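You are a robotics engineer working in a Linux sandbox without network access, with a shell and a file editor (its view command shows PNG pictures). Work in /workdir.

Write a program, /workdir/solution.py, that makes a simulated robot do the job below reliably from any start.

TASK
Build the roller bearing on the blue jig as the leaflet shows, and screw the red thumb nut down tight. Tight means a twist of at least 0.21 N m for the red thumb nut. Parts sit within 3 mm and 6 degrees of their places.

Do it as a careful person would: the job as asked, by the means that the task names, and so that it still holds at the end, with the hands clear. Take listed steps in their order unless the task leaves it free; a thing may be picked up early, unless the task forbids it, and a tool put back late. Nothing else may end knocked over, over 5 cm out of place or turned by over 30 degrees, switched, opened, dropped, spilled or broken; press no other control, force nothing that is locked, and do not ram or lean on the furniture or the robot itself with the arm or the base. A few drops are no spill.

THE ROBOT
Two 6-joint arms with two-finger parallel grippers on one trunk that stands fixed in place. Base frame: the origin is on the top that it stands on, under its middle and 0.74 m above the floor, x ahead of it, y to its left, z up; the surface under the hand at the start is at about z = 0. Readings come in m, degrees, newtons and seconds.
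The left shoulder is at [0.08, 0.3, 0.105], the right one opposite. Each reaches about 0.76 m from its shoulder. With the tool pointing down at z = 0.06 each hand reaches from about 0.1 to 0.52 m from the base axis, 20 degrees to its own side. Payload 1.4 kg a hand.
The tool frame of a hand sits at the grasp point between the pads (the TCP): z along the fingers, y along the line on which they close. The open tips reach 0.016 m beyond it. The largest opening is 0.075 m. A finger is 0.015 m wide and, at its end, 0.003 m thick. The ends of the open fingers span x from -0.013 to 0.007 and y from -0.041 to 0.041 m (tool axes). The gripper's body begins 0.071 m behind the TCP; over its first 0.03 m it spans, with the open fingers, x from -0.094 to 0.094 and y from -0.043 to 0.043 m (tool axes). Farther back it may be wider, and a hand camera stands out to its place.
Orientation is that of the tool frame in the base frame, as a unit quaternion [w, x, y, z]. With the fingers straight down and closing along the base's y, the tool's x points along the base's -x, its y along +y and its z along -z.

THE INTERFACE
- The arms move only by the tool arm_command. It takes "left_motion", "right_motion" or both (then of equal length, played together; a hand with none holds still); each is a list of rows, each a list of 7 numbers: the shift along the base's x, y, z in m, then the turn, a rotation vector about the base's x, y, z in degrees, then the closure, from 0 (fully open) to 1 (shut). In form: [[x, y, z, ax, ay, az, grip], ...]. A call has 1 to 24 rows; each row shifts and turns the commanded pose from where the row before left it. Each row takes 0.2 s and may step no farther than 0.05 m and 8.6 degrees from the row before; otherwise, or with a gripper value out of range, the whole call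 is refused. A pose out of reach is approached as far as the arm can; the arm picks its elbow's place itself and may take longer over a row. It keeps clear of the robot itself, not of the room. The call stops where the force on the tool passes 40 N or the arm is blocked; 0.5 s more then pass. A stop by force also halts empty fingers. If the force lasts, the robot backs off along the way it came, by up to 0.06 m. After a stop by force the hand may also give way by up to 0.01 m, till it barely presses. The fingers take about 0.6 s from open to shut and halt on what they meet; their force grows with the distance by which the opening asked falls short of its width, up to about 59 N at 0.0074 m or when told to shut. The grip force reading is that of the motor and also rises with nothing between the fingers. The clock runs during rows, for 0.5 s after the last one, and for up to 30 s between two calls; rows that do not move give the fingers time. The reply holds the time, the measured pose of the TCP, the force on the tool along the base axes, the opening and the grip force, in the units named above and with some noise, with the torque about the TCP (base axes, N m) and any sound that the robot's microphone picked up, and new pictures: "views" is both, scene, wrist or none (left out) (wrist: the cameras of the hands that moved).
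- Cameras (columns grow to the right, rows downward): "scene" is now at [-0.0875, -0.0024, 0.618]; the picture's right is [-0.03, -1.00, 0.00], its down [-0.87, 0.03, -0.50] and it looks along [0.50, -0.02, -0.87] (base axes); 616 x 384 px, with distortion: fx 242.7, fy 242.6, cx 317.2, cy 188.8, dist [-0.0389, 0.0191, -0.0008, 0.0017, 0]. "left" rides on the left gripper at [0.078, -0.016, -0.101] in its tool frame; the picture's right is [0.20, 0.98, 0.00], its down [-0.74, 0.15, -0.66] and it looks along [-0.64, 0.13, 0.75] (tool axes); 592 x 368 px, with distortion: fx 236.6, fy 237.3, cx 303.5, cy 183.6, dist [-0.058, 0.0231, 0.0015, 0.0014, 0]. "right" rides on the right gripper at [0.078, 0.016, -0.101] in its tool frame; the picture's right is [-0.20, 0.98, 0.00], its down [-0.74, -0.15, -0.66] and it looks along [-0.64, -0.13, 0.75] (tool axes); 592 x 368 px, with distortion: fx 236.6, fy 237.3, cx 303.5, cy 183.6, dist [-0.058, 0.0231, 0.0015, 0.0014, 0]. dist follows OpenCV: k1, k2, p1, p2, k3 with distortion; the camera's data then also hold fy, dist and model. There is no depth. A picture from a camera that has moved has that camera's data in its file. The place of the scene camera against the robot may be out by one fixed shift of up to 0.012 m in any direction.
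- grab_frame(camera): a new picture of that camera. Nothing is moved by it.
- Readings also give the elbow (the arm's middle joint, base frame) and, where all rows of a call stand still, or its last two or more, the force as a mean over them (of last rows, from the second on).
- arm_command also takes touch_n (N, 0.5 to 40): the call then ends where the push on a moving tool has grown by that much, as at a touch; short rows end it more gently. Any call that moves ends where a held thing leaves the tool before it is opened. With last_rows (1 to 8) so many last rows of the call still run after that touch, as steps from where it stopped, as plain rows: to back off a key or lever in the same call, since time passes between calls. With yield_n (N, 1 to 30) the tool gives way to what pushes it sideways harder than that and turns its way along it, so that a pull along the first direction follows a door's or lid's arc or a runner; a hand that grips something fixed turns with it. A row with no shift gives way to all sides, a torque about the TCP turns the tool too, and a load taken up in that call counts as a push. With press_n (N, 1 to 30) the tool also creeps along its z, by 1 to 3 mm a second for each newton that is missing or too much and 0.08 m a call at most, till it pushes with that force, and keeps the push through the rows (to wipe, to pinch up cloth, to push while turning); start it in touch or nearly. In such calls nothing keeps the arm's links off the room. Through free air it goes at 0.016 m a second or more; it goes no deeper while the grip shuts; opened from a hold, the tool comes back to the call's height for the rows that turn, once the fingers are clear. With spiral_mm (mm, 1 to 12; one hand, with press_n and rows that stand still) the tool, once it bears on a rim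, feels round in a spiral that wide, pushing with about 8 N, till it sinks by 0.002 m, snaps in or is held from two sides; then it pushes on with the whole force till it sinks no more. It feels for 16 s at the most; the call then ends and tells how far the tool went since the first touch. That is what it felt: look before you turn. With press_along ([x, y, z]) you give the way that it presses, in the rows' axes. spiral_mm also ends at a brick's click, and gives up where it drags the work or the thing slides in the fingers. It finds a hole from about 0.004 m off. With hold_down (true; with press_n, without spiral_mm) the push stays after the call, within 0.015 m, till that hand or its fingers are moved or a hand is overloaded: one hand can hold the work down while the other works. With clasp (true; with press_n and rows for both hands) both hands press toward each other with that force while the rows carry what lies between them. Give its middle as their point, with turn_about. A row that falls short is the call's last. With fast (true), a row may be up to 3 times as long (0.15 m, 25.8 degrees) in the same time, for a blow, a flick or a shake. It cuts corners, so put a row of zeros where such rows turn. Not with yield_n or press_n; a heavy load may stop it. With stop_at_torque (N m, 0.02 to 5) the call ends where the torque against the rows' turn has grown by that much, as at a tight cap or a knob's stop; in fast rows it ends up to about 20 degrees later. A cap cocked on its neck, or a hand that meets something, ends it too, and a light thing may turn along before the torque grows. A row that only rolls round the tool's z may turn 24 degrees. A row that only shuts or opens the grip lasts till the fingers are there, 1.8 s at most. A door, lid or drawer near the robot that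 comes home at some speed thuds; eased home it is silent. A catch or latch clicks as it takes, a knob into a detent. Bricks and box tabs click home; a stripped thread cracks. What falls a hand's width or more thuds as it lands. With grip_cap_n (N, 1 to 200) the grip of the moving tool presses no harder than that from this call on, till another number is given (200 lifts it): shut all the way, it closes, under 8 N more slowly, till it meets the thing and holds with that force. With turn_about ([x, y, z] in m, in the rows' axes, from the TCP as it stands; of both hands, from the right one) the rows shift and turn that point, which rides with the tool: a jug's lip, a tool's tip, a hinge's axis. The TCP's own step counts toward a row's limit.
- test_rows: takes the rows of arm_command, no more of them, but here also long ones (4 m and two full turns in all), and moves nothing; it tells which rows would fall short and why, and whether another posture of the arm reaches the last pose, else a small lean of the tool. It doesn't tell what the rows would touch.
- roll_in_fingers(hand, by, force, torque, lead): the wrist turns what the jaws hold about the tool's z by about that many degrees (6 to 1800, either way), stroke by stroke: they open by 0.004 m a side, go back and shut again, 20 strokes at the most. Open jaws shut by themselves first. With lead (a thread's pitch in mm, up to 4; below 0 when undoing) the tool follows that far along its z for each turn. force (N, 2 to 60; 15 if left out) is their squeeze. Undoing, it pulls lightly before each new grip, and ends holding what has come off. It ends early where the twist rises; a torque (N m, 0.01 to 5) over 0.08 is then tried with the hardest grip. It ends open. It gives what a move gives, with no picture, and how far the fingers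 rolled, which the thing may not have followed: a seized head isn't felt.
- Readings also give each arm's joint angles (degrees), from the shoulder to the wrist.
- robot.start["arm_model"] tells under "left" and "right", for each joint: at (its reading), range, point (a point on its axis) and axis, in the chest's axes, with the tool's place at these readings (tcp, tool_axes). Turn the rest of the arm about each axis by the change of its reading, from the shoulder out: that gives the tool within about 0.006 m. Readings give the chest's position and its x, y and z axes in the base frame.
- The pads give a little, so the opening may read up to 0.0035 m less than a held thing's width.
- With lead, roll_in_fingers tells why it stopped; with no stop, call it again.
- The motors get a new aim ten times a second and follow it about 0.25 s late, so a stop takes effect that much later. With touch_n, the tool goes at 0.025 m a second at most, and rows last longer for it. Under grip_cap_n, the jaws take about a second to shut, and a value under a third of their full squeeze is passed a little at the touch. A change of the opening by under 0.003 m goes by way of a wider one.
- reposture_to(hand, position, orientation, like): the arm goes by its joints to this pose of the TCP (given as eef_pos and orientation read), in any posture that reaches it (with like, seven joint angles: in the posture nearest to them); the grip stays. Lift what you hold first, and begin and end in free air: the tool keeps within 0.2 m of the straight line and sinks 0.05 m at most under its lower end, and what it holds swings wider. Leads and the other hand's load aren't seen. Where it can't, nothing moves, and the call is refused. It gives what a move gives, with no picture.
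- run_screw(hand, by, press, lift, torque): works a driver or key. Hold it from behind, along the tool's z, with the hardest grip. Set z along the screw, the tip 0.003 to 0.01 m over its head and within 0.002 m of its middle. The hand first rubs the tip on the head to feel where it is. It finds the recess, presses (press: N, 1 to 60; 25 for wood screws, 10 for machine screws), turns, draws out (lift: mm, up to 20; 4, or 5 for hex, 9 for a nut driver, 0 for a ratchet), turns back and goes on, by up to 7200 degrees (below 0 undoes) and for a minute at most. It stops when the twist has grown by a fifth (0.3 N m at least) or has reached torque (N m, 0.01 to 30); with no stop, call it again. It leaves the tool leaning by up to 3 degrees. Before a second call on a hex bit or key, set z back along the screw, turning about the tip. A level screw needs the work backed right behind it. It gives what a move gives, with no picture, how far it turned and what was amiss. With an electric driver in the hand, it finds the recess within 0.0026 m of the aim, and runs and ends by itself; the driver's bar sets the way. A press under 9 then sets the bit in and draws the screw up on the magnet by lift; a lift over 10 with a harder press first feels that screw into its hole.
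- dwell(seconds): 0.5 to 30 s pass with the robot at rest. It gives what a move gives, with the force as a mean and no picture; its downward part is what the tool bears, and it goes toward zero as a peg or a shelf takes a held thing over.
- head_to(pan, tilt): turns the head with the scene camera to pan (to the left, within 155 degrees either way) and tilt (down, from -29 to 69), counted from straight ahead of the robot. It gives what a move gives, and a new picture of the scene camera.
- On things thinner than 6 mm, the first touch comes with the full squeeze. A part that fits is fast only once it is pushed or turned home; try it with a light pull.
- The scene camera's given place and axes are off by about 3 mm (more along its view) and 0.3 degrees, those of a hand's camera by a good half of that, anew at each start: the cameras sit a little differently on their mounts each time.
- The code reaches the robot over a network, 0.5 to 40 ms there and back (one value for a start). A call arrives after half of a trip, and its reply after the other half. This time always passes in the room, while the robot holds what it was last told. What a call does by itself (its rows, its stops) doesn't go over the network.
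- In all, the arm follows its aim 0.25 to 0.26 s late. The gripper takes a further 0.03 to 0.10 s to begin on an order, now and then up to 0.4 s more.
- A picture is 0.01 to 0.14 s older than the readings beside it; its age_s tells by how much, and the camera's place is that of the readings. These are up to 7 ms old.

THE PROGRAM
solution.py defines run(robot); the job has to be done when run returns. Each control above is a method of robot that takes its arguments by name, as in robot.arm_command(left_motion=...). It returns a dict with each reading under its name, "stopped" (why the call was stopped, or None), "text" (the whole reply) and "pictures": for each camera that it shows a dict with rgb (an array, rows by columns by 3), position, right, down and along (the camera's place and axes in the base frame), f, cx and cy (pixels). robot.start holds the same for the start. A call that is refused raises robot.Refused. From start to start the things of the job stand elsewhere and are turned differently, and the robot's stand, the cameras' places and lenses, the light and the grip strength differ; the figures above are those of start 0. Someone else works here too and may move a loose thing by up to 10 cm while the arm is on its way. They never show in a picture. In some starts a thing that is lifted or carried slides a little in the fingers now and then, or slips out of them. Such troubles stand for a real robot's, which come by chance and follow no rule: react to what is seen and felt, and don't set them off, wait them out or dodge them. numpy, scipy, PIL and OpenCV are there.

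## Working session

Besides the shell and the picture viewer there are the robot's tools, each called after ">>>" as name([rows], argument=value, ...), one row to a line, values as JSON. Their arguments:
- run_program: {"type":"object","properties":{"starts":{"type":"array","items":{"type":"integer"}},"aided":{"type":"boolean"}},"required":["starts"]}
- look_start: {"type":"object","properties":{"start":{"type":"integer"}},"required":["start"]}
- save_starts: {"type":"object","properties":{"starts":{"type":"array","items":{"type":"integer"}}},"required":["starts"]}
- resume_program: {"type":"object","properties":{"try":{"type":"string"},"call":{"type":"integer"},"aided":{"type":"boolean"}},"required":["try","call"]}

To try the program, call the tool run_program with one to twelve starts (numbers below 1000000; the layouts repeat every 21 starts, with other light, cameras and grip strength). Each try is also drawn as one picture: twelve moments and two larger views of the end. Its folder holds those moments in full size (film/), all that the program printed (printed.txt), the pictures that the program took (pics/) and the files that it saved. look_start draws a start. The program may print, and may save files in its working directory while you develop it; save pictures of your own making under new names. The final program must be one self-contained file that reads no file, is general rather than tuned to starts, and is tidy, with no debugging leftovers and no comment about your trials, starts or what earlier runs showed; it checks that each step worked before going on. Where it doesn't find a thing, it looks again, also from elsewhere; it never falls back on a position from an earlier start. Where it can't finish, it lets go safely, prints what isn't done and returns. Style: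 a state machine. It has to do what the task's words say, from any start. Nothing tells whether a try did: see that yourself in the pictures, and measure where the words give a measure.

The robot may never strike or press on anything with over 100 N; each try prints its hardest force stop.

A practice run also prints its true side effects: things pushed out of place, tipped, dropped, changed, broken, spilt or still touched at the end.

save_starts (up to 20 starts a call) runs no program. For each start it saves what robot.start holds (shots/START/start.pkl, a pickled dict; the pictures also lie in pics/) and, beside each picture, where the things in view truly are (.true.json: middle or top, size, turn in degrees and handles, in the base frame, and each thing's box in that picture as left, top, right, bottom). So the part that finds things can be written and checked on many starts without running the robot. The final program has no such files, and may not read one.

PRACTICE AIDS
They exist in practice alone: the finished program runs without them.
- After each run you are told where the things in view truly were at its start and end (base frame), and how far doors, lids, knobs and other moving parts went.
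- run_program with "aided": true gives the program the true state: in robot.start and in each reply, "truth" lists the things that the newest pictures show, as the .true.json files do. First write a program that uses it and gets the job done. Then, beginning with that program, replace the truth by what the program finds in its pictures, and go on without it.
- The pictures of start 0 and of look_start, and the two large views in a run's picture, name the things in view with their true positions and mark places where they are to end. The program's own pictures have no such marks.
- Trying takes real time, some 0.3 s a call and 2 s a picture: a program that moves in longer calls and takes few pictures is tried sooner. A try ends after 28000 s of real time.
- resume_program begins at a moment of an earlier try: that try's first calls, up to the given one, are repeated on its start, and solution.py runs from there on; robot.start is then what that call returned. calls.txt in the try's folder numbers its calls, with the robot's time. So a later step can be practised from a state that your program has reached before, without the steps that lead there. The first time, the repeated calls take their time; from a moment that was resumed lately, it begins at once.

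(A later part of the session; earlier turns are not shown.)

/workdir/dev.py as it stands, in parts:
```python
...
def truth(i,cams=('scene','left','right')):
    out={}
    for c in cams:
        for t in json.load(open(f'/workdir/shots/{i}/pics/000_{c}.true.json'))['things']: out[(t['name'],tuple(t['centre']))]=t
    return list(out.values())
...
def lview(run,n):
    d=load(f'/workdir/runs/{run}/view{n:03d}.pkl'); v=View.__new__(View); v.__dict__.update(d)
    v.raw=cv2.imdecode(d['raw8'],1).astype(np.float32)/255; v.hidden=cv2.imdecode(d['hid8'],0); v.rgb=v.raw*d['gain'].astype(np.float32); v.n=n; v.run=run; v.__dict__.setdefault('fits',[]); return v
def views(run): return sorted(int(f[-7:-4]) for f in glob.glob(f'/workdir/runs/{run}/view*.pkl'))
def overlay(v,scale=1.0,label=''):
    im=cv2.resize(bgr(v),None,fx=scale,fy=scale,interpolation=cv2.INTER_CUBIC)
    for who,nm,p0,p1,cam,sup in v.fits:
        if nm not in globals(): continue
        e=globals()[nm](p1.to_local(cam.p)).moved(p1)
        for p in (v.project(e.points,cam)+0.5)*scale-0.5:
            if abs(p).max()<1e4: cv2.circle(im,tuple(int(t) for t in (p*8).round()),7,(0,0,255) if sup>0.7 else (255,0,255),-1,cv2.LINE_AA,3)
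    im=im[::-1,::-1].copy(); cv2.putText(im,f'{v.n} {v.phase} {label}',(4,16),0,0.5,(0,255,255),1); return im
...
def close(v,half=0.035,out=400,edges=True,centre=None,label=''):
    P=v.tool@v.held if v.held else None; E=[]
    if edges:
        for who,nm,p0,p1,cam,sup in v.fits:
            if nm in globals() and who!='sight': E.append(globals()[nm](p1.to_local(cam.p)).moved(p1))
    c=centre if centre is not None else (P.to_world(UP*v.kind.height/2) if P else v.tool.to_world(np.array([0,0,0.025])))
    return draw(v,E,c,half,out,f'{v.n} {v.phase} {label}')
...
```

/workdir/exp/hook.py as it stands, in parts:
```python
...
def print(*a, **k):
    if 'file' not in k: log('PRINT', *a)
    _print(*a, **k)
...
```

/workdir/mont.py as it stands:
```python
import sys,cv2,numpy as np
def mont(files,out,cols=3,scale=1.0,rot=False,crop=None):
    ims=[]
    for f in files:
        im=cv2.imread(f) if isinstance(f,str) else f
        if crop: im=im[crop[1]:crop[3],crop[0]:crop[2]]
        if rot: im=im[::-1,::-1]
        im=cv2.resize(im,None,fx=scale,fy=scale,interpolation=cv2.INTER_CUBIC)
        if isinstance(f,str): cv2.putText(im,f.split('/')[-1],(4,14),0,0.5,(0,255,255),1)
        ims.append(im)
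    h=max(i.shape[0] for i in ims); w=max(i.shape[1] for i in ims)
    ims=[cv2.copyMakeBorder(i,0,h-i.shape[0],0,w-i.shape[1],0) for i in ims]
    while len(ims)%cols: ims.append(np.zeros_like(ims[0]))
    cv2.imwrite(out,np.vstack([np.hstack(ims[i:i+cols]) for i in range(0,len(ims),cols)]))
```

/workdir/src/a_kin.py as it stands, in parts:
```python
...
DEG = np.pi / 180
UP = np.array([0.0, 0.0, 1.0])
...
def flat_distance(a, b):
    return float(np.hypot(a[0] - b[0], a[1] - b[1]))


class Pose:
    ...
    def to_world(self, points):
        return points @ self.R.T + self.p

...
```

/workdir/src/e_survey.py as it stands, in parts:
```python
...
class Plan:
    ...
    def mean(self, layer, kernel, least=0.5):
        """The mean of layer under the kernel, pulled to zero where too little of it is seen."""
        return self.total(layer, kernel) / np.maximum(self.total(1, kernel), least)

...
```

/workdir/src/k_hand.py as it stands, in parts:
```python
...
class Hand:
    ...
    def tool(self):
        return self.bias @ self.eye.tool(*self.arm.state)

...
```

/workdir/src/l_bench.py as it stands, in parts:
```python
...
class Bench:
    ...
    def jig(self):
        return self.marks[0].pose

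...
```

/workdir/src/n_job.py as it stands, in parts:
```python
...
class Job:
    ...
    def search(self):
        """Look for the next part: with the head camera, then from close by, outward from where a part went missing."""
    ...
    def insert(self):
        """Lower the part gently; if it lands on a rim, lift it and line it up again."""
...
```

```bash
cd /workdir && awk -F'[][]' '$2+0>=304 && $2+0<=356' runs/039_start113/trace.txt | grep -v "fit sight\|trim miss\|arm_command right 3 \|fit measure" | cut -c1-190 | head -110
```

```text
[304  811.8]     arm_command right 1 p [ 649.7 -171.    40.5] w 5.7 F [0.5, 0.0, 1.7] T 0.07 3.2s
[304  811.8]       look bias [-0. -0. -0.] [ 0.  0. -0.]
[304  811.8]       held True [15.49 47.69 34.7 ] [-37.44   0.07 -43.37] vs plan [ 0.23  0.62 -0.42]
[304  811.8] == set_down 14
[305  817.6]     arm_command right 24 p [188.7  92.3  98.5] w 5.7 F [1.3, 1.9, -4.0] T 0.0 8.1s
[306  818.3]     arm_command right 1 p [189.4  92.   98.1] w 5.7 F [-0.1, 2.2, -4.8] T 0.0 3.9s
[306  818.3]       miss [ 0.05  0.33 -0.58 -0.6   0.29 -0.01] mm [0.52 4.95 2.94]
[306  818.3]       look bias [-0.  0.  0.] [-0. -0. -0.]
[307  821.0]     arm_command right 9 p [189.8  94.5  48.8] w 5.7 F [0.1, 0.0, -4.4] T 0.04 3.6s
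[307  821.0]       miss [-0.02 -0.42 -0.27 -0.39  0.08 -0.02] mm [1.06 3.14 5.48]
[308  823.2]     arm_command right 7 p [189.3  95.1  99.6] w 17.8 F [0.6, -0.8, 0.4] T 0.01 2.4s
[308  823.2]       miss [ 0.06 -0.33  0.92 -1.44  0.26  0.09] mm [-0.94  1.06 -0.39]
[308  823.2] == choose 14
[308  823.2]    built [('inn', array([-0.55,  0.08]), -0.0), ('cag', array([-0.16, -0.58]), -2.6)] jig [470.67 -69.29   0.  ] 0.0
[308  823.2]    move ('right', 'outer ring', array([150.02, 108.21,   0.  ]), 'pitch 0', 'cost 0.08', 'q', array([ 72.05,  45.56, -41.62,  84.64,   0.27,  -4.47]), 'direct', True) cpu 1.0
[308  823.2] == approach 14
[309  826.7]     arm_command right 9 p [191.6  95.3  87.2] w 26.1 F [-0.9, -2.5, -1.6] T 0.0 4.8s
[309  826.7]       miss [-0.22 -0.16  1.37 -0.56  0.12 -0.26] mm [ 0.66 -2.74 -4.28]
[309  826.7]       look bias [ 0.1  -0.1   0.68] [ 0.07  0.01 -0.12]
[309  826.7] == grasp 14
[310  830.1]     arm_command right 12 p [189.3  93.8  39.5] w 26.1 F [0.7, 0.8, 0.8] T 0.02 3.3s
[310  830.1]       miss [-0.08 -0.08  0.01 -0.15 -0.    0.13] mm [0.69 0.47 0.41]
[310  830.1]       swung [-0.    0.09  0.16] part-goal [ 0.6   0.23 -0.09] q [ 72.18  42.41 -24.4   69.91   0.18  -4.07]
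[311  831.0]     arm_command right 1 p [188.7  93.7  39.5] w 6.8 F [-0.8, 1.3, 1.2] T -0.01 2.6s
[311  831.0]       look bias [ 1.4  -0.68 -1.96] [-0.25 -0.11 -0.15]
[311  831.0]       held True [-7.17 47.76 36.09] [  0.06  -0.23 -57.3 ] vs plan [-3.33  0.4  -0.22]
[311  831.0] == carry 14
[312  836.7]     arm_command right 23 p [ 438.4 -111.3  121.2] w 6.8 F [-2.4, -1.1, -5.7] T -0.01 9.5s
[312  836.7]       miss [-0.27 -0.74  1.84 -0.75 -0.28 -0.07] mm [-1.7  -3.76 -2.73]
[312  836.7]       look bias [ 0.2  -1.2   0.47] [ 0.03  0.05 -0.22]
[312  836.7]       held True [-6.98 46.81 36.61] [ -0.09  -0.09 -57.3 ] vs plan [-3.24 -0.46  0.18]
[313  839.2]     arm_command right 9 p [ 440.8 -102.8   85.3] w 6.8 F [-0.1, -1.1, -4.5] T 0.0 5.2s
[313  839.2]       miss [-0.03 -0.59  0.78 -0.79 -0.   -0.03] mm [ 0.59 -0.04  0.74]
[313  839.2] == line_up 14
[313  839.2]       look bias [ 0.24 -0.59  0.27] [ 0.   -0.02 -0.08]
[313  839.2]       held True [-6.67 46.68 36.29] [ -0.25  -0.08 -57.3 ] vs plan [-3.05 -0.59 -0.16]
[313  839.2]       swung [ 1.04  0.1  -0.04] part-goal [1.19 0.72 8.13] tilt [-1.25 -0.55] q [ 22.8   40.37 -31.29  77.94  -0.09  51.51]
[321  848.8] == insert 14
[321  848.8]       swung [ 1.31 -0.1   0.29] part-goal [ 0.99 -0.56  9.84] tilt [-1.13 -0.5 ] q [ 22.62  40.3  -31.11  77.99  -0.09  51.53]
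[322  851.4]     arm_command right 10 p [ 440.6 -104.1   74.4] w 6.8 F [1.1, 0.5, -2.3] T -0.01 5.8s
[322  851.4]       miss [-0.08 -1.13 -0.27  0.21  0.03 -0.12] mm [ 1.04 -0.19  9.16]
[323  853.5]     arm_command right 7 p [ 441.4 -104.3   87.1] w 6.8 F [0.4, 0.1, -4.2] T -0.02 5.3s
[323  853.5]       miss [-0.16 -0.48  0.18 -0.24  0.06  0.04] mm [ 0.96 -0.68  2.63]
[323  853.5] == line_up 14
[323  853.5]       look bias [-0.94  1.02  0.39] [0.11 0.09 0.16]
[323  853.5]       held True [-6.6  46.73 36.22] [ -0.28  -0.12 -57.29] vs plan [-3.01 -0.57 -0.2 ]
[323  853.5]       swung [ 1.28 -0.02 -0.21] part-goal [ 0.59  1.13 10.15] tilt [-1.07 -0.82] q [ 22.5   40.29 -31.53  78.28   0.1   51.71]
[331  862.9] == insert 14
[331  862.9]       swung [1.57 0.04 0.38] part-goal [ 1.91 -0.5  11.82] tilt [-1.42 -0.39] q [ 22.48  40.23 -31.47  78.12  -0.5   51.69]
[332  865.5]     arm_command right 10 p [ 440.9 -104.5   74.3] w 6.8 F [2.4, 0.5, -0.8] T -0.01 6.0s
[332  865.5]       miss [-0.09 -0.88 -0.62  0.53  0.52 -0.1 ] mm [0.51 1.1  9.27]
[333  867.8]     arm_command right 8 p [ 442.  -105.2   85. ] w 6.8 F [1.0, -0.4, -4.7] T 0.02 5.9s
[333  867.8]       miss [-0.   -0.1  -0.03 -0.19 -0.   -0.01] mm [0.89 0.36 0.8 ]
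[333  867.8] == line_up 14
[333  867.8]       look bias [-0.42  0.43  0.18] [0.03 0.02 0.17]
[333  867.8]       held True [-6.54 46.73 36.28] [ -0.33  -0.08 -57.29] vs plan [-2.98 -0.54 -0.18]
[333  867.8]       swung [1.02 0.18 0.34] part-goal [ 2.04 -0.36  7.61] tilt [-1.06 -0.37] q [ 22.53  40.61 -31.66  78.24  -0.28  51.39]
[341  877.1] == insert 14
[341  877.1]       swung [ 1.22 -0.11  0.03] part-goal [0.55 0.21 9.4 ] tilt [-0.71 -0.59] q [ 22.51  40.6  -31.52  78.38   0.1   51.39]
[342  879.8]     arm_command right 10 p [ 440.3 -103.2   74.9] w 6.8 F [2.0, -0.1, -1.1] T -0.03 6.1s
[342  879.8]       miss [ 0.05 -0.53 -1.3   1.04  0.1   0.08] mm [0.94 1.16 9.47]
[343  882.0]     arm_command right 8 p [ 440.2 -104.1   83.5] w 6.8 F [3.4, 1.4, -4.0] T -0.03 5.9s
[343  882.0]       miss [-0.02 -0.18  0.53 -0.51 -0.   -0.05] mm [ 0.18 -0.13 -1.03]
[343  882.0] == line_up 14
[343  882.0]       look bias [-0.3  -0.08 -0.12] [-0.    0.09  0.  ]
[343  882.0]       held True [-6.46 46.79 36.34] [ -0.4   -0.14 -57.29] vs plan [-2.95 -0.52 -0.07]
[343  882.0]       swung [ 0.73 -0.04  0.06] part-goal [0.46 0.01 5.55] tilt [-0.77 -0.5 ] q [ 22.69  40.39 -30.89  77.83  -0.11  51.41]
[343  882.0] == insert 14
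[343  882.0]       swung [ 0.99 -0.1   0.07] part-goal [0.46 0.01 7.55] tilt [-0.77 -0.5 ] q [ 22.69  40.39 -30.89  77.83  -0.11  51.41]
[344  884.6]     arm_command right 9 p [ 440.5 -103.6   74.6] w 6.8 F [2.6, -0.7, -1.8] T 0.01 5.6s
[344  884.6]       miss [-0.07 -0.8  -0.65  0.48  0.33  0.05] mm [0.95 0.91 8.69]
[345  886.9]     arm_command right 8 p [ 439.9 -104.5   85.5] w 6.8 F [1.7, 0.4, -3.8] T -0.02 5.9s
[345  886.9]       miss [-0.02 -0.26  0.31 -0.15 -0.    0.01] mm [-0.39 -0.28  0.55]
[345  886.9] == line_up 14
[345  886.9]       look bias [-0.   -0.41  0.09] [-0.01  0.03 -0.04]
[345  886.9]       held True [-6.48 46.79 36.43] [ -0.4   -0.22 -57.29] vs plan [-2.97 -0.57  0.09]
[345  886.9]       swung [ 1.03 -0.15  0.19] part-goal [ 0.39 -0.47  7.71] tilt [-0.94 -0.48] q [ 22.69  40.28 -31.19  78.21  -0.2   51.4 ]
[353  896.2] == insert 14
[353  896.2]       swung [ 1.19 -0.03  0.18] part-goal [ 1.07 -0.14  8.99] tilt [-1.01 -0.63] q [ 22.66  40.3  -30.98  77.91  -0.09  51.4 ]
[354  898.7]     arm_command right 9 p [ 442.5 -104.6   75.7] w 6.0 F [2.9, -0.2, 0.7] T -0.05 5.9s
[354  898.7]       miss [-0.06 -0.75 -1.15  0.56 -0.07  0.01] mm [ 2.95  0.51 10.17]
[354  898.7] PRINT Setback: the outer ring did not go in
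[354  898.7] == recover 14
[354  898.7] == set_down 14
[355  904.1]     arm_command right 22 p [187.6  92.1  94.9] w 6.0 F [-1.1, -1.4, -5.6] T -0.02 12.0s
[355  904.1]       miss [ 0.1  -0.66  0.15  0.03  0.18  0.13] mm [-1.44 -0.09  3.95]
[355  904.1]       look bias [-0.99  0.65  0.47] [0.15 0.04 0.11]
[356  907.1]     arm_command right 10 p [190.9  92.9  42.8] w 6.0 F [1.2, 1.2, -0.7] T 0.0 4.6s
[356  907.1]       miss [-0.08 -0.35 -0.39  0.26  0.14 -0.31] mm [0.75 0.91 4.02]
```

```bash
cd /workdir && cat > exp/q14.py <<'E'
import sys; sys.path.insert(0,'/workdir')
from dev import *
NM={'outer ring':'wide outer ring','thumb nut':'red thumb nut','inner ring':'ribbed inner ring','cage':'brass cage','angle ring':'thin angle ring','clamp disc':'clamp disc','roller':'bearing roller'}
run,a,b=sys.argv[1],int(sys.argv[2]),int(sys.argv[3]); ims=[]
for n in views(run):
    if a<=n<=b:
        v=lview(run,n)
        if v.kind:
            P=v.tool@v.held; c=P.to_world(UP*v.kind.height/2); T=v.truth['things'] if isinstance(v.truth,dict) else v.truth
            t=[np.array(t['centre']) for t in T if t['name']==NM[v.kind.name]]; i=[np.array(t['centre']) for t in T if t['name']=='ribbed inner ring']
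            t=min(t,key=lambda x:np.linalg.norm(x-c)) if t else None
            print(n,v.phase,'est',np.round(c*1e3,1),'true',t*1e3 if t is not None else None,'jig',np.round(v.jig.p*1e3,1),'inner',i[0]*1e3 if i else None,'tilt',np.round(P.R[:2,2]/DEG,1))
        ims.append(close(v,0.08,380) if v.kind else cv2.resize(overlay(v),(380,380)))
mont(ims[:int(sys.argv[4])],'v/a.png',4)
E
python3 exp/q14.py 039_start113 304 506 12
```

```text
306 set_down est [148.7 105.5  70. ] true [147. 100.  71.] jig [470.7 -69.3   0. ] inner [470. -70.  28.] tilt [0.2 0.5]
312 carry est [469.8 -77.2 105.9] true [468. -78. 106.] jig [470.7 -69.3   0. ] inner [470. -70.  28.] tilt [-3.1 -1. ]
313 line_up est [471.6 -69.3  67.8] true [470. -70.  68.] jig [470.7 -69.3   0. ] inner [470. -70.  28.] tilt [-1.4 -0.5]
323 line_up est [470.5 -69.1  70.1] true [469. -70.  70.] jig [470.6 -69.3   0. ] inner [470. -70.  28.] tilt [-1.1 -0.8]
333 line_up est [471.6 -70.4  67.7] true [471. -71.  68.] jig [470.6 -69.3   0. ] inner [470. -70.  28.] tilt [-1.1 -0.4]
343 line_up est [470.  -70.4  65.6] true [469. -71.  66.] jig [470.5 -69.3   0. ] inner [470. -70.  28.] tilt [-0.8 -0.4]
345 line_up est [469.8 -70.8  67.8] true [469. -71.  68.] jig [470.5 -69.3   0. ] inner [470. -70.  28.] tilt [-0.9 -0.4]
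355 set_down est [147.  104.9  72.4] true [145. 101.  71.] jig [470.6 -69.3   0. ] inner [470. -70.  28.] tilt [0.2 0.1]
365 carry est [471.9 -75.4 105.9] true [470. -77. 106.] jig [470.5 -69.3   0. ] inner [470. -70.  28.] tilt [-2.  -0.5]
366 line_up est [470.6 -66.5  64. ] true [470. -67.  65.] jig [470.5 -69.3   0. ] inner [470. -70.  28.] tilt [-0.6 -0.4]
375 line_up est [471.  -70.3  62. ] true [469. -70.  62.] jig [470.5 -69.3   0. ] inner [470. -70.  28.] tilt [-0.8  0.5]
376 line_up est [471.  -69.6  65.9] true [469. -69.  66.] jig [470.5 -69.3   0. ] inner [470. -70.  28.] tilt [-0.7 -0.2]
378 line_up est [468.9 -68.5  64.8] true [468. -69.  65.] jig [470.4 -69.3   0. ] inner [470. -70.  28.] tilt [-0.8 -0.4]
388 line_up est [471.  -70.8  71.1] true [470. -71.  71.] jig [470.4 -69.3   0. ] inner [470. -70.  28.] tilt [-1.3 -0.7]
398 line_up est [470.9 -71.7  67.2] true [470. -72.  67.] jig [470.4 -69.3   0. ] inner [470. -70.  28.] tilt [-1.  -0.3]
408 line_up est [469.7 -70.5  66. ] true [469. -71.  66.] jig [470.4 -69.3   0. ] inner [470. -70.  28.] tilt [-0.8 -0.4]
418 set_down est [146.7 104.5  68.3] true [145. 101.  65.] jig [470.4 -69.3   0. ] inner [470. -70.  28.] tilt [0.1 0.3]
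427 carry est [469.9 -76.4 105.5] true [468. -77. 105.] jig [470.4 -69.3   0. ] inner [470. -70.  28.] tilt [-2.2 -0.5]
428 line_up est [470.8 -68.8  63. ] true [470. -69.  63.] jig [470.4 -69.3   0. ] inner [470. -70.  28.] tilt [-0.7 -0.1]
438 line_up est [469.8 -68.5  69.6] true [469. -69.  70.] jig [470.4 -69.3   0. ] inner [470. -70.  28.] tilt [-1.  -0.6]
448 line_up est [470.7 -70.5  66.7] true [470. -71.  67.] jig [470.3 -69.3   0. ] inner [470. -70.  28.] tilt [-0.9 -0.5]
458 line_up est [471.4 -71.8  65.9] true [471. -72.  66.] jig [470.3 -69.3   0. ] inner [470. -70.  28.] tilt [-1.1 -0.1]
468 line_up est [470.2 -70.5  65.9] true [470. -71.  66.] jig [470.3 -69.2   0. ] inner [470. -70.  28.] tilt [-0.9 -0.2]
478 set_down est [148.1 104.3  68.8] true [147. 102.  69.] jig [470.3 -69.2   0. ] inner [470. -70.  28.] tilt [-0.2  0.2]
492 carry est [470.3 -77.1 106.1] true [469. -78. 106.] jig [470.3 -69.2   0. ] inner [470. -70.  28.] tilt [-2.2 -0.4]
493 line_up est [470.6 -69.6  64.5] true [470. -70.  65.] jig [470.3 -69.2   0. ] inner [470. -70.  28.] tilt [-0.7 -0.3]
495 line_up est [471.7 -70.1  69.3] true [471. -71.  70.] jig [470.3 -69.2   0. ] inner [470. -70.  28.] tilt [-1.3 -0.4]
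```

View /workdir/v/a.png

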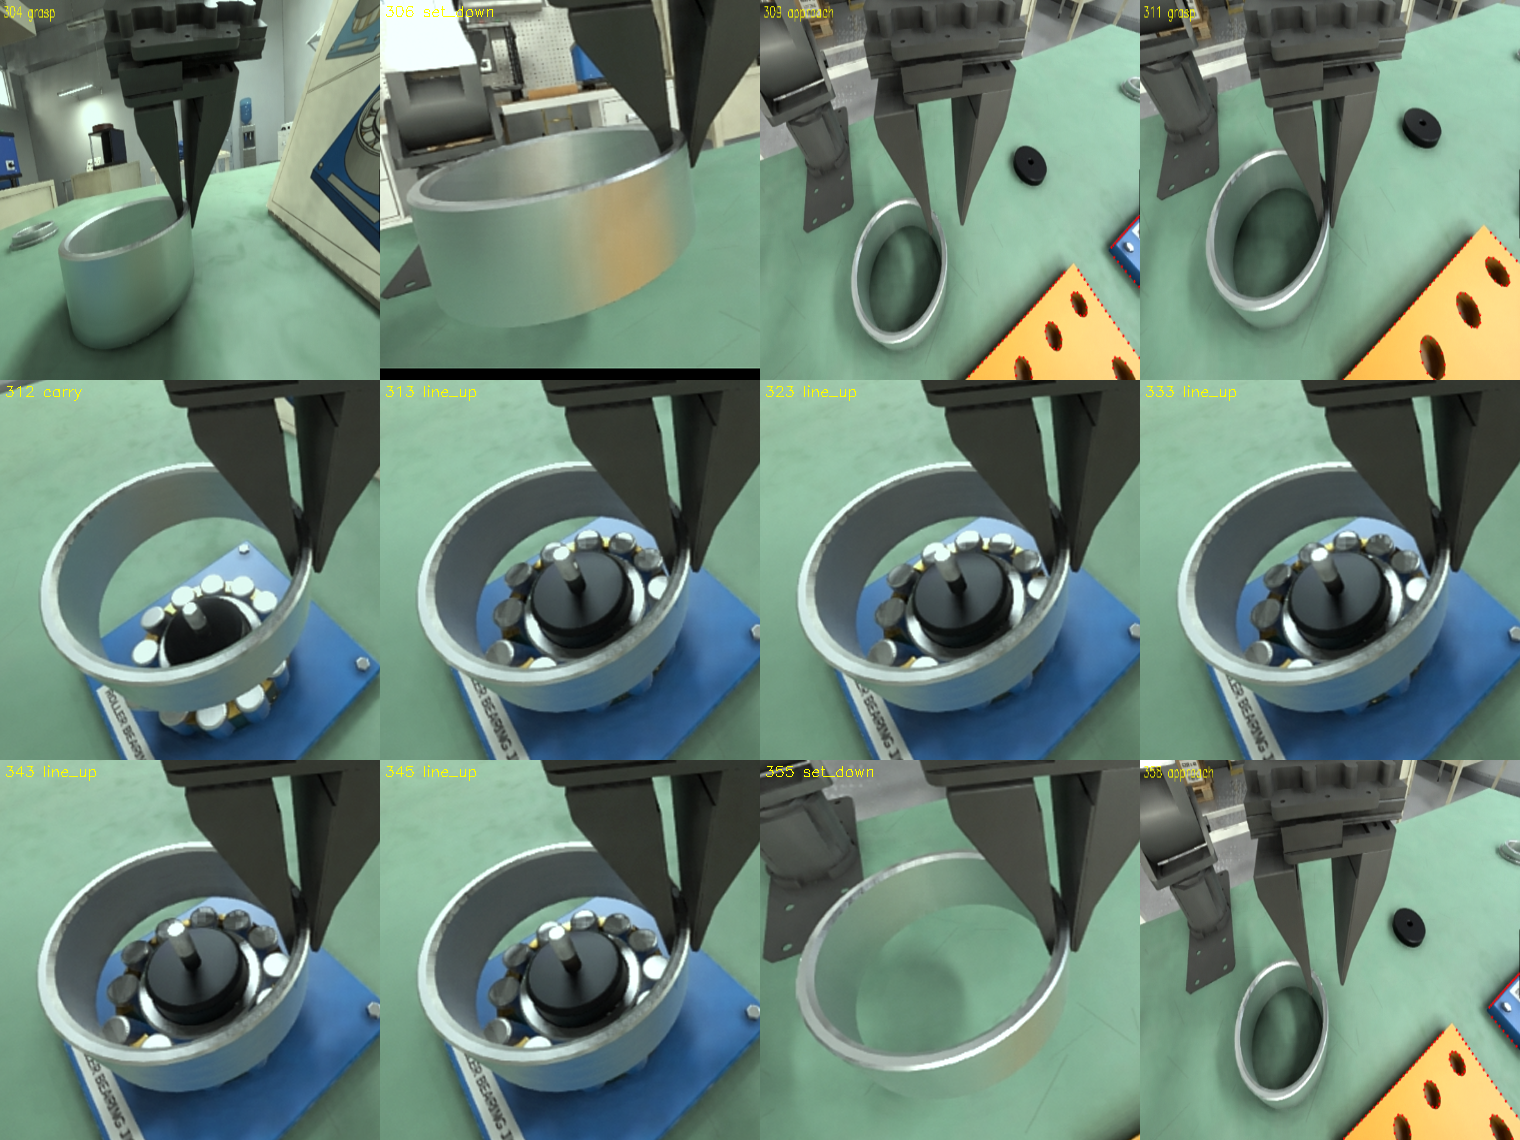

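```bash
cd /workdir && cat > exp/q15.py <<'E'
import re,sys,numpy as np,collections
names={0:'inner',1:'cage',14:'outer',15:'angle',16:'disc',17:'nut'}
for run in sys.argv[1:]:
    c=collections.Counter(); p=collections.Counter(); trims=0
    for l in open(f'runs/{run}/trace.txt'):
        m=re.search(r'== (insert|press) (\d+)',l)
        if m: (c if m.group(1)=='insert' else p)[int(m.group(2))]+=1
    print('%-14s L%-2d'%(run,int(run.split('start')[1])%21),' '.join('%s %d%s'%(v,c[k],'p'*p[k]) for k,v in names.items()),' rollers',''.join(str(min(9,c[k])) for k in range(2,14)),'press',sum(p[k] for k in range(2,14)))
E
python3 exp/q15.py $(cd runs; ls -d 035_* 037_* 039_*); sed -n 1,60p src/d_shapes.py
```

```text
035_start112   L7  inner 1 cage 1 outer 1 angle 0 disc 0 nut 0  rollers 111111111111 press 0
035_start116   L11 inner 1 cage 1 outer 13p angle 1 disc 1 nut 1  rollers 111111111111 press 0
035_start117   L12 inner 1 cage 1 outer 0 angle 0 disc 0 nut 0  rollers 111111111110 press 2
035_start118   L13 inner 1 cage 1 outer 1 angle 1 disc 1 nut 1p  rollers 112111111111 press 1
035_start119   L14 inner 1 cage 1 outer 1 angle 1 disc 1 nut 1p  rollers 112161111112 press 0
035_start129   L3  inner 1 cage 1 outer 1 angle 0 disc 0 nut 0  rollers 111111111111 press 0
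037_start106   L1  inner 1 cage 1 outer 1p angle 1 disc 1 nut 2  rollers 111111111111 press 1
037_start109   L4  inner 1 cage 1 outer 1 angle 1 disc 1 nut 1  rollers 111111211111 press 0
037_start112   L7  inner 1 cage 1 outer 1 angle 1 disc 2 nut 1  rollers 111111111121 press 0
037_start114   L9  inner 1 cage 1 outer 1 angle 1 disc 1 nut 1p  rollers 111111121111 press 1
037_start117   L12 inner 1 cage 1 outer 0 angle 0 disc 0 nut 0  rollers 111111111110 press 1
037_start120   L15 inner 1 cage 1 outer 1 angle 1 disc 1 nut 1p  rollers 111111111111 press 0
037_start121   L16 inner 1 cage 1 outer 1 angle 1 disc 1 nut 1  rollers 111111111111 press 2
037_start122   L17 inner 1 cage 1 outer 1 angle 1 disc 1 nut 1  rollers 111111111111 press 1
037_start123   L18 inner 1 cage 1 outer 1 angle 1 disc 1 nut 1  rollers 111111111111 press 2
037_start124   L19 inner 1 cage 1 outer 1 angle 1 disc 2 nut 1  rollers 111111111111 press 2
037_start125   L20 inner 1 cage 1 outer 3 angle 1 disc 5 nut 1  rollers 111111111111 press 0
037_start129   L3  inner 1 cage 1 outer 1 angle 1 disc 2 nut 1  rollers 111111111111 press 0
039_start113   L8  inner 1 cage 1 outer 17 angle 2 disc 1 nut 5  rollers 111111111111 press 3
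039_start117   L12 inner 1 cage 1 outer 1 angle 1 disc 1 nut 1  rollers 111111211111 press 0
039_start129   L3  inner 2 cage 1p outer 1 angle 1 disc 1 nut 1  rollers 111111141111 press 1
039_start130   L4  inner 1 cage 1 outer 1 angle 1 disc 1 nut 1  rollers 111111111111 press 2
039_start131   L5  inner 1 cage 1 outer 1 angle 1 disc 1 nut 1  rollers 111111211111 press 2
039_start132   L6  inner 1 cage 1 outer 1 angle 1 disc 1 nut 1  rollers 111111111111 press 0
039_start133   L7  inner 1 cage 1 outer 1 angle 1 disc 1 nut 1  rollers 111111111121 press 0
039_start135   L9  inner 1 cage 1 outer 1p angle 1 disc 1 nut 1p  rollers 111111111111 press 1
039_start136   L10 inner 1 cage 1 outer 1 angle 1 disc 1 nut 1  rollers 111111111111 press 0
039_start137   L11 inner 1 cage 1 outer 1 angle 1 disc 1 nut 1p  rollers 111111121111 press 1
039_start139   L13 inner 1 cage 1 outer 1 angle 1 disc 1 nut 1  rollers 111111111111 press 3
039_start8     L8  inner 1 cage 1 outer 0 angle 0 disc 0 nut 0  rollers 111111111900 press 6


# --------------------------------------------------------------------------
# What the things look like.  Each frame has its origin in the middle of the
# thing's foot; a tube is (bore, radius, foot, top).
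# --------------------------------------------------------------------------

STEEL = np.array([1.0, -0.9, 0.5])
DARK = np.array([-0.3, -0.4, -0.3])
BLACK = np.array([0.5, -1.4, 0.5])
BLUE = np.array([-0.1, -0.9, 1.0])
BRASS = np.array([0.8, 0.1, -0.9])
ORANGE = np.array([0.9, -0.3, -0.6])
RED = np.array([0.6, -0.6, 0.0])
BRIGHT = np.array([0.5, -0.2, 0.6])
ANY = np.zeros(3)
PAPER = np.array([0.8, -0.5, 0.3])

PLATE_HALF, PLATE_TOP = 70 * MM, 12 * MM
POST = (0.0, 21.9 * MM, PLATE_TOP, 56.5 * MM)
STUD = (0.0, 4 * MM, POST[3], 81 * MM)
TRAY_HALF, TRAY_PITCH, TRAY_HOLE = np.array([64.4, 85.6]) * MM, 42 * MM, 7.7 * MM
LEAFLET_HALF, LEAFLET_SLANT, LEAFLET_LEAN, LEAFLET_DEPTH = 0.217, 0.31, 30 * DEG, 0.19
POCKETS = 12
POCKET_STEP = 2 * np.pi / POCKETS
PITCH_RADIUS, POCKET_RADIUS = 36.75 * MM, 8.4 * MM
CAGE_BASE = (33.2 * MM, 41.5 * MM, 0.0, 5 * MM)
CAGE_TOP = 26 * MM


def unhidden(edges, eye, tubes):
    for tube in tubes:
        edges = edges[~behind(edges.points, eye, tube, -0.5 * MM)]
    return edges


def near_half(radius, z, cue, count, eye, far=False, bore=False, span=0.85):
    """The arc of a circle that is turned toward the eye, or the rest of it."""
    half = np.arccos(min(radius / max(np.hypot(eye[0], eye[1]), 1e-6), 1.0))
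    half = (np.pi - half if far else half) * span
    return circle_edge(radius, z, cue, count, bore, np.arctan2(eye[1], eye[0]) + far * np.pi - half, 2 * half)


def flanks(radius, foot, top, cue, count, eye):
    """The two lines along which a cylinder's side turns away from the eye."""
    half = np.arccos(min(radius / max(np.hypot(eye[0], eye[1]), 1e-6), 1.0))
    a, b = (heading(np.arctan2(eye[1], eye[0]) + s * half) for s in (-1, 1))
    return (line_edge(a * radius + UP * foot, a * radius + UP * top, a, cue, count)
            + line_edge(b * radius + UP * foot, b * radius + UP * top, b, cue, count))


def slab_shape(half, cue, eye):
    edges = []
    for k in range(4):
        out, side = heading(k * np.pi / 2), heading((k + 1) * np.pi / 2) * (half[1 - k % 2] - 5 * MM)
        near = eye @ out > half[k % 2]
        middle = out * (half[k % 2] - 0.4 * MM) + UP * 0.9 * MM if near else out * half[k % 2] + UP * (PLATE_TOP - 0.5 * MM)
        edges.append(line_edge(middle - side, middle + side, out, cue, 30))
    return joined(edges)
```

```bash
cd /workdir && cat > exp/q16.py <<'E'
import sys,re; sys.path.insert(0,'/workdir')
from dev import *
for run in sys.argv[1:]:
    L=open(f'runs/{run}/trace.txt').read(); ns=[int(m) for m in re.findall(r'\[\s*(\d+) [^\]]*\] == line_up 14',L)]
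    for n in ns[:1]+ns[1:][-1:]:
        v=lview(run,n); T=v.truth['things'] if isinstance(v.truth,dict) else v.truth
        R=np.array([t['centre'] for t in T if t['name']=='bearing roller'])*1e3
        if len(R)<6: continue
        c=R[:,:2].mean(0) if len(R)==12 else v.jig.p[:2]*1e3
        d=R[:,:2]-c; a=np.arctan2(d[:,1],d[:,0]); o=np.argsort(a); r=np.hypot(*d.T)
        print(run,len(ns),n,len(R),'mean %.2f'%r.mean(),np.round(r[o],1),set(R[:,2]))
print(T[0])
E
python3 exp/q16.py 039_start113 035_start116 037_start125 037_start106 039_start130 039_start131 039_start132 039_start133 039_start135 039_start136 039_start137
```

```text
039_start113 17 313 12 mean 37.33 [36.8 36.9 37.4 37.2 37.6 36.7 37.9 36.4 39.7 37.  37.1 37.5] {np.float64(32.0), np.float64(30.0), np.float64(31.0)}
039_start113 17 495 12 mean 36.32 [36.5 35.9 36.5 35.8 35.8 36.  36.  36.5 36.6 36.7 36.6 37. ] {np.float64(30.0)}
035_start116 13 277 12 mean 37.26 [38.8 36.9 36.4 36.8 37.2 37.3 37.3 37.  37.  37.2 38.6 36.6] {np.float64(30.0), np.float64(31.0)}
035_start116 13 403 12 mean 36.66 [36.8 37.  36.5 35.9 36.8 36.  36.3 37.  36.9 37.1 37.2 36.5] {np.float64(30.0)}
037_start125 3 237 12 mean 37.22 [37.6 36.3 37.8 37.4 37.6 36.9 37.6 37.3 38.2 36.9 36.  37.1] {np.float64(30.0), np.float64(31.0)}
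037_start125 3 254 12 mean 36.87 [37.5 36.2 36.9 36.2 36.9 37.1 37.7 37.3 37.1 36.7 35.8 36.9] {np.float64(30.0)}
037_start106 1 273 12 mean 36.84 [38.  37.1 36.9 36.7 35.9 37.1 36.8 36.5 37.1 36.7 36.3 36.9] {np.float64(30.0)}
039_start130 1 303 12 mean 37.06 [37.6 37.  36.3 36.5 36.8 38.2 37.2 36.5 38.1 36.3 36.8 37.5] {np.float64(30.0)}
039_start131 1 293 12 mean 36.97 [36.6 37.5 37.5 37.2 37.3 36.2 37.5 37.2 36.7 36.9 36.5 36.7] {np.float64(30.0)}
039_start132 1 287 12 mean 36.79 [36.7 36.7 37.5 36.5 37.8 36.8 37.4 36.9 36.8 36.5 35.8 36.2] {np.float64(30.0)}
039_start133 1 267 12 mean 36.79 [36.  38.  36.8 36.8 36.8 37.7 36.5 35.9 37.3 37.1 36.3 36.3] {np.float64(30.0)}
039_start135 1 283 12 mean 36.59 [36.3 37.  37.  37.2 36.4 36.6 36.8 36.9 36.4 36.8 35.8 36. ] {np.float64(30.0)}
039_start136 1 307 12 mean 36.71 [36.7 35.8 36.9 36.6 37.1 36.9 36.7 36.4 36.1 36.8 37.3 37.1] {np.float64(30.0)}
039_start137 1 311 12 mean 36.71 [36.5 36.7 36.3 36.8 37.3 37.  36.5 36.9 36.7 36.3 36.8 36.8] {np.float64(30.0)}
{'name': 'bearing roller', 'centre': [0.351, 0.09, 0.03], 'size': [0.015, 0.015, 0.025], 'yaw': 138.0, 'tilt': 0, 'foot_top_z': [0.018, 0.043]}
```

```bash
cd /workdir && cat > exp/q17.py <<'E'
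import sys,re; sys.path.insert(0,'/workdir')
from dev import *
for run in sys.argv[1:]:
    print(run); last=None
    for n in views(run):
        v=lview(run,n) if 1 else None
        if len(v.built)<2 or len(v.built)>14: continue
        T=v.truth['things'] if isinstance(v.truth,dict) else v.truth
        i=[t for t in T if t['name']=='ribbed inner ring']; c=np.array(i[0]['centre'][:2]) if i else v.jig.p[:2]
        odd=[(round(np.degrees(np.arctan2(*(np.array(t['centre'][:2])-c)[::-1]))/30),round(np.hypot(*(np.array(t['centre'][:2])-c))*1e3),round(t['centre'][2]*1e3),t['tilt']) for t in T if t['name']=='bearing roller' and np.hypot(*(np.array(t['centre'][:2])-c))<0.045 and t['centre'][2]<0.036 and t['tilt']>2]
        key=sorted((o[0],o[3]//2) for o in odd)
        if key!=last and v.phase in('inspect','press','line_up'): print('  ',n,v.phase,len(v.built),odd); last=key
E
python3 exp/q17.py 039_start113 035_start116 037_start125 039_start130 039_start133 2>&1 | cut -c1-200
```

```text
039_start113
   91 line_up 2 []
   153 inspect 6 [(0, 38, 31, 5)]
   205 inspect 10 [(1, 39, 31, 17), (3, 40, 31, 18)]
   246 line_up 11 [(1, 39, 31, 15), (3, 40, 31, 18)]
   255 inspect 11 [(1, 38, 32, 13), (3, 40, 31, 18)]
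   288 inspect 13 [(1, 38, 32, 11), (3, 39, 31, 17)]
   333 line_up 14 [(1, 38, 31, 9), (3, 39, 31, 16)]
   343 line_up 14 [(1, 38, 31, 8), (3, 39, 31, 15)]
   366 line_up 14 [(1, 38, 31, 7), (3, 39, 31, 14)]
   378 line_up 14 [(3, 39, 31, 14)]
   388 line_up 14 [(3, 38, 31, 13)]
   438 line_up 14 [(3, 38, 31, 11)]
   458 line_up 14 [(3, 38, 31, 9)]
   493 line_up 14 [(3, 38, 31, 7)]
   495 line_up 14 []
035_start116
   46 line_up 2 []
   246 inspect 12 [(-6, 38, 31, 10), (4, 39, 31, 12)]
   268 inspect 13 [(-6, 38, 31, 9), (4, 38, 31, 12)]
   316 line_up 14 [(-6, 37, 31, 8), (4, 38, 31, 11)]
   324 line_up 14 [(-6, 37, 31, 7), (4, 38, 31, 11)]
   361 line_up 14 [(-6, 37, 31, 6), (4, 38, 31, 9)]
   373 line_up 14 [(4, 38, 31, 6)]
   385 line_up 14 [(4, 37, 30, 5)]
   393 line_up 14 [(4, 38, 31, 7)]
   403 line_up 14 [(4, 37, 30, 4)]
   407 inspect 14 []
037_start125
   54 line_up 2 []
   185 inspect 10 [(3, 39, 31, 8)]
   217 inspect 12 [(3, 38, 31, 7)]
   265 inspect 14 []
039_start130
   83 line_up 2 []
   163 inspect 6 [(3, 38, 32, 6)]
   170 line_up 7 []
   290 inspect 13 [(-1, 37, 30, 4)]
   312 inspect 14 []
039_start133
   53 line_up 2 []
```

```bash
cd /workdir && f(){ awk -F'[][]' -v a=$2 -v b=$3 '$2+0>=a && $2+0<=b' runs/$1/trace.txt | grep -v "fit sight\|trim miss\|arm_command [a-z]* 3 \|look bias\|built" | cut -c1-190; }; f 039_start113 190 208; echo; f 035_start116 236 246; echo; f 037_start125 176 185
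```

```text
[190  508.3]     arm_command right 9 p [ 484.2 -100.3  110.6] w 19.4 F [-0.7, -0.2, -0.1] T -0.01 4.6s
[190  508.3]       miss [ 0.02 -1.27  1.93 -1.05 -0.07 -0.  ] mm [-2.15 -0.84  1.13]
[190  508.3] == inspect 9
[190  508.3]       fit seated roller_shape sup 1.00 n 24 d [ 0.67 -0.74 -0.1 ] [0.01 0.   0.  ]
[190  508.3] == choose 10
[190  508.3]    move ('right', 'roller', array([573.76, -84.04,   0.  ]), 'pitch 30', 'cost 3.77', 'q', array([ 22.44,  48.52, -42.4 ,  53.29,   3.64,  -7.7 ]), 'direct', True) cpu 0.7
[190  508.3] == approach 10
[191  513.7]     arm_command right 19 p [566.7 -85.   80.5] w 31.4 F [-0.4, -0.2, -0.4] T -0.04 6.9s
[191  513.7]       miss [-0.13  0.03  0.55  0.16 -0.05  0.37] mm [-1.92 -2.05 -3.69]
[191  513.7] == grasp 10
[192  516.9]     arm_command right 10 p [569.1 -81.4  33.8] w 31.4 F [-1.0, 0.2, 0.1] T -0.04 3.0s
[192  516.9]       miss [-0.04  0.31 -0.31  0.3  -0.05 -0.06] mm [ 0.02 -0.61 -1.5 ]
[192  516.9]       swung [-0.22 -0.06 -0.08] part-goal [-0.57 -0.01 -2.09] q [ 22.77  47.66 -29.12  40.18   3.67  -7.91]
[201  527.2]     arm_command right 1 p [567.8 -82.6  31.5] w 13.5 F [0.3, 0.1, -1.1] T -0.02 3.0s
[201  527.2]       fit measure_held held_roller_shape sup 0.86 n 25 d [0.91 0.4  1.17] [ 0.02 -0.01 -0.  ]
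[201  527.2]       held True [ 6.41 -0.12 28.25] [-28.06  -0.05 -49.95] vs plan [-4.86 -0.12 -3.03]
[201  527.2] == carry 10
[202  531.8]     arm_command right 19 p [487.1 -40.8  76.7] w 13.5 F [1.6, 0.8, 0.0] T -0.03 8.7s
[202  531.8]       miss [-0.04 -0.07  0.29 -0.18  0.02 -0.13] mm [-0.2  -0.55 -0.81]
[202  531.8] == line_up 10
[202  531.8]       fit measure_held held_roller_shape sup 0.57 n 17 d [ 0.05 -0.75  0.1 ] [-0.02  0.02 -0.  ]
[202  531.8]       held True [ 6.41 -0.12 28.25] [-28.06  -0.05 -49.95] vs plan [-4.86 -0.12 -3.03]
[202  531.8]       swung [ 0.76 -0.33  0.04] part-goal [-0.62 -0.4   5.88] tilt [-0.83 -0.24] q [ 28.76  33.97 -16.25  44.09  14.93 -29.79]
[203  533.1] == insert 10
[203  533.1]       swung [ 0.99 -0.09  0.09] part-goal [0.59 0.09 8.12] tilt [-1.07 -0.37] q [ 28.73  33.99 -16.23  43.77  14.89 -29.71]
[204  535.6]     arm_command right 9 p [486.7 -40.   59.8] w 13.5 F [0.6, 0.2, 0.1] T 0.03 4.6s
[204  535.6]       miss [-0.02  0.07 -0.07  0.09  0.05  0.01] mm [-0.1  -0.07 -0.32]
[204  535.6] == release 10
[205  538.0]     arm_command right 9 p [486.  -38.  109.7] w 19.8 F [-0.8, -0.8, -0.2] T 0.03 4.6s
[205  538.0]       miss [ 0.1   0.18  0.41 -0.46  0.22  0.03] mm [-0.49  1.48 -3.17]
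[205  538.0] == inspect 10
[205  538.0]       fit seated roller_shape sup 0.00 n 0 d [0. 0. 0.] [0. 0. 0.]
[205  538.0] == press 10
[206  543.4]     arm_command right 15 p [488.3 -33.2 101.5] w 0.0 F [0.2, -0.1, -0.1] T -0.01 6.3s
[206  543.4]       miss [-0.09 -0.03  1.14 -0.55  0.22  0.22] mm [-0.98 -0.95 -5.2 ]
[207  547.0]     arm_command right 14 p [489.3 -30.6  61.4] w 0.0 F [0.7, 1.3, 6.5] T 0.02 5.3s
[207  547.0]       miss [-0.01 -1.17 -1.09  1.24 -0.    0.06] mm [-0.04 -0.12 14.6 ]
[208  549.1]     arm_command right 8 p [487.3 -32.8 113.7] w 0.0 F [-0.2, -0.1, -0.3] T -0.01 4.0s
[208  549.1]       miss [-0.09 -0.69  0.92 -0.16  0.17 -0.07] mm [-1.64 -1.57  1.08]
[208  549.1] == choose 11
[208  549.1]    move ('left', 'roller', array([ 84.06, -25.88,   0.  ]), 'pitch -15', 'cost 0.81', 'q', array([-71.04,  19.09,   4.89,  71.54, -13.77, -69.68]), 'direct', False) cpu 4.4
[208  549.1] == approach 11

[236  680.5]     arm_command right 24 p [288.3  97.   81.8] w 13.7 F [0.1, 4.8, 1.7] T 0.0 6.9s
[237  681.2]     arm_command right 1 p [288.2  97.1  81.5] w 13.7 F [1.0, 2.4, 0.0] T 0.02 2.3s
[237  681.2]       miss [-0.04  0.35  0.23 -0.33 -0.   -0.18] mm [ 0.47  0.31 -3.64]
[237  681.2] == line_up 12
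[237  681.2]       fit measure_held held_roller_shape sup 0.81 n 22 d [0.28 0.   0.06] [-0.07 -0.08 -0.  ]
[237  681.2]       held True [-0.85 -0.25 31.31] [  0.16   0.05 -57.3 ] vs plan [-0.76 -0.22 -0.69]
[237  681.2]       swung [ 0.35 -0.03  0.54] part-goal [ 1.73 -0.54  3.05] tilt [-0.48 -0.31] q [ 66.39  42.   -32.51  77.6   -2.18 -83.4 ]
[244  689.5] == insert 12
[244  689.5]       swung [ 0.62 -0.08 -0.31] part-goal [-0.9   0.68  4.4 ] tilt [ 0.16 -0.59] q [ 66.45  42.02 -32.49  77.6   -1.4  -83.41]
[245  692.0]     arm_command right 9 p [287.2  97.4  64. ] w 13.7 F [0.2, 0.9, -0.7] T -0.05 3.4s
[245  692.0]       miss [ 0.04  0.39  0.12 -0.22 -0.03 -0.2 ] mm [-0.08  0.4  -3.47]
[245  692.0] == release 12
[246  694.6]     arm_command right 9 p [287.8  96.1 114.7] w 19.6 F [0.7, 1.4, 1.1] T 0.04 4.8s
[246  694.6]       miss [-0.01  0.3  -0.04 -0.    0.12 -0.05] mm [-0.18  0.33 -2.22]
[246  694.6] == inspect 12
[246  694.6]       fit seated roller_shape sup 0.95 n 19 d [-0.1   0.3   0.11] [ 0.  0. -0.]
[246  694.6] == choose 13
[246  694.6]    move ('right', 'roller', array([462.68,  44.61,   0.  ]), 'pitch 40', 'cost 3.73', 'q', array([41.14, 29.44, -7.22, 26.53,  0.99, -2.22]), 'direct', False) cpu 2.2
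[246  694.6] == approach 13

[176  474.0]     arm_command right 24 p [341.2  55.9  79. ] w 13.0 F [3.2, 3.5, 0.5] T -0.01 8.8s
[177  475.1]       miss [ 0.4   0.41 -0.38  0.23  0.27 -0.05] mm [-2.87  2.68 -1.49]
[177  475.1] == line_up 10
[177  475.1]       fit measure_held held_roller_shape sup 0.87 n 27 d [-0.07  0.51 -0.38] [ 0.26 -0.13 -0.  ]
[177  475.1]       held True [ 4.6   0.07 32.12] [ -9.67   0.09 -56.47] vs plan [ 0.95  0.12 -0.52]
[177  475.1]       swung [ 0.62  0.03 -2.18] part-goal [-5.46  5.28  4.57] tilt [-0.15 -0.93] q [ 52.78  44.35 -37.15  72.98   0.09 -12.71]
[181  479.5]     arm_command right 1 p [347.3  51.4  78.8] w 13.0 F [1.7, 1.7, 0.0] T -0.01 2.9s
[181  479.5]       fit measure_held held_roller_shape sup 0.97 n 30 d [ 0.62  0.31 -0.5 ] [ 0.32 -0.23  0.01]
[181  479.5]       held True [ 4.13 -0.3  32.73] [ -9.28   0.13 -56.54] vs plan [ 0.71 -0.22  0.06]
[181  479.5]       swung [0.54 0.17 0.42] part-goal [1.93 0.2  4.24] tilt [-2.22  0.17] q [ 52.8   44.4  -37.18  73.02  -2.32 -12.71]
[183  481.9] == insert 10
[183  481.9]       swung [ 0.8  -0.12 -0.12] part-goal [-0.22  0.47  6.09] tilt [-1.75  0.11] q [ 52.86  44.39 -37.18  73.32  -1.73 -12.7 ]
[184  484.3]     arm_command right 9 p [344.4  52.3  61.3] w 13.0 F [1.5, 1.6, 0.5] T 0.02 3.7s
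[184  484.3]       miss [ 0.02  0.53 -0.29  0.17 -0.06  0.07] mm [ 0.01  0.03 -2.76]
[184  484.3] == release 10
[185  486.7]     arm_command right 8 p [344.1  52.6 111.5] w 19.2 F [-1.8, -2.1, -0.3] T -0.02 4.9s
[185  486.7]       miss [ 0.05  0.18 -0.16  0.1  -0.14  0.08] mm [ 0.04  0.05 -0.67]
[185  486.7] == inspect 10
[185  486.7]       fit seated roller_shape sup 0.94 n 17 d [ 0.35  0.65 -0.06] [-0.  0. -0.]
[185  486.7] == choose 11
[185  486.7]    move ('right', 'roller', array([ 314.38, -380.98,    0.  ]), 'pitch 0', 'cost 0.76', 'q', array([-15.57,  10.02,  12.76,  68.38,  -2.37,  -5.57]), 'direct', True) cpu 0.7
[185  486.7] == approach 11
```

```bash
cd /workdir && cat > exp/q18.py <<'E'
import sys; sys.path.insert(0,'/workdir')
from dev import *
ims=[]
for a in sys.argv[1:]:
    run,lo,hi=a.split(':')
    for n in views(run):
        if int(lo)<=n<=int(hi):
            v=lview(run,n)
            if v.phase in('line_up','inspect','press'):
                ims.append(close(v,0.06,400,edges=False,centre=v.jig.p+UP*0.04,label=run[4:]))
                T=v.truth['things'] if isinstance(v.truth,dict) else v.truth
                print(run,n,v.phase,'tool',np.round(v.tool.p-v.jig.p,4)*1e3,'y-axis',np.round(v.tool.R[:,1],2),[(np.round((t['centre']-v.jig.p)*1e3).tolist(),t['tilt']) for t in T if t['name']=='bearing roller' and flat_distance(t['centre'],v.jig.p)<0.06 and (t['tilt']>2 or t['centre'][2]>0.033)])
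mont(ims,'v/a.png',4)
E
python3 exp/q18.py 039_start113:195:208 035_start116:238:246 037_start125:178:185
```

```text
039_start113 202 line_up tool [15.6 23.8 73.6] y-axis [-0.87  0.49 -0.01] [([18.0, 29.0, 58.0], 1), ([37.0, -3.0, 30.0], 5)]
039_start113 205 inspect tool [ 14.8  27.5 106.7] y-axis [-0.87  0.49 -0.01] [([34.0, 16.0, 31.0], 17), ([0.0, 39.0, 31.0], 18)]
039_start113 206 press tool [17.6 30.2 99.2] y-axis [-0.5  -0.86 -0.05] [([34.0, 16.0, 31.0], 17), ([0.0, 39.0, 31.0], 18)]
035_start116 246 inspect tool [-32.   17.9 107.7] y-axis [-0.49 -0.87 -0.02] [([-40.0, -0.0, 31.0], 10), ([-21.0, 35.0, 31.0], 12)]
037_start125 181 line_up tool [19.6 31.3 77.2] y-axis [-0.87  0.49 -0.03] [([19.0, 32.0, 57.0], 2)]
037_start125 185 inspect tool [ 17.5  31.1 109.9] y-axis [-0.87  0.49 -0.03] [([-2.0, 39.0, 31.0], 8)]
```

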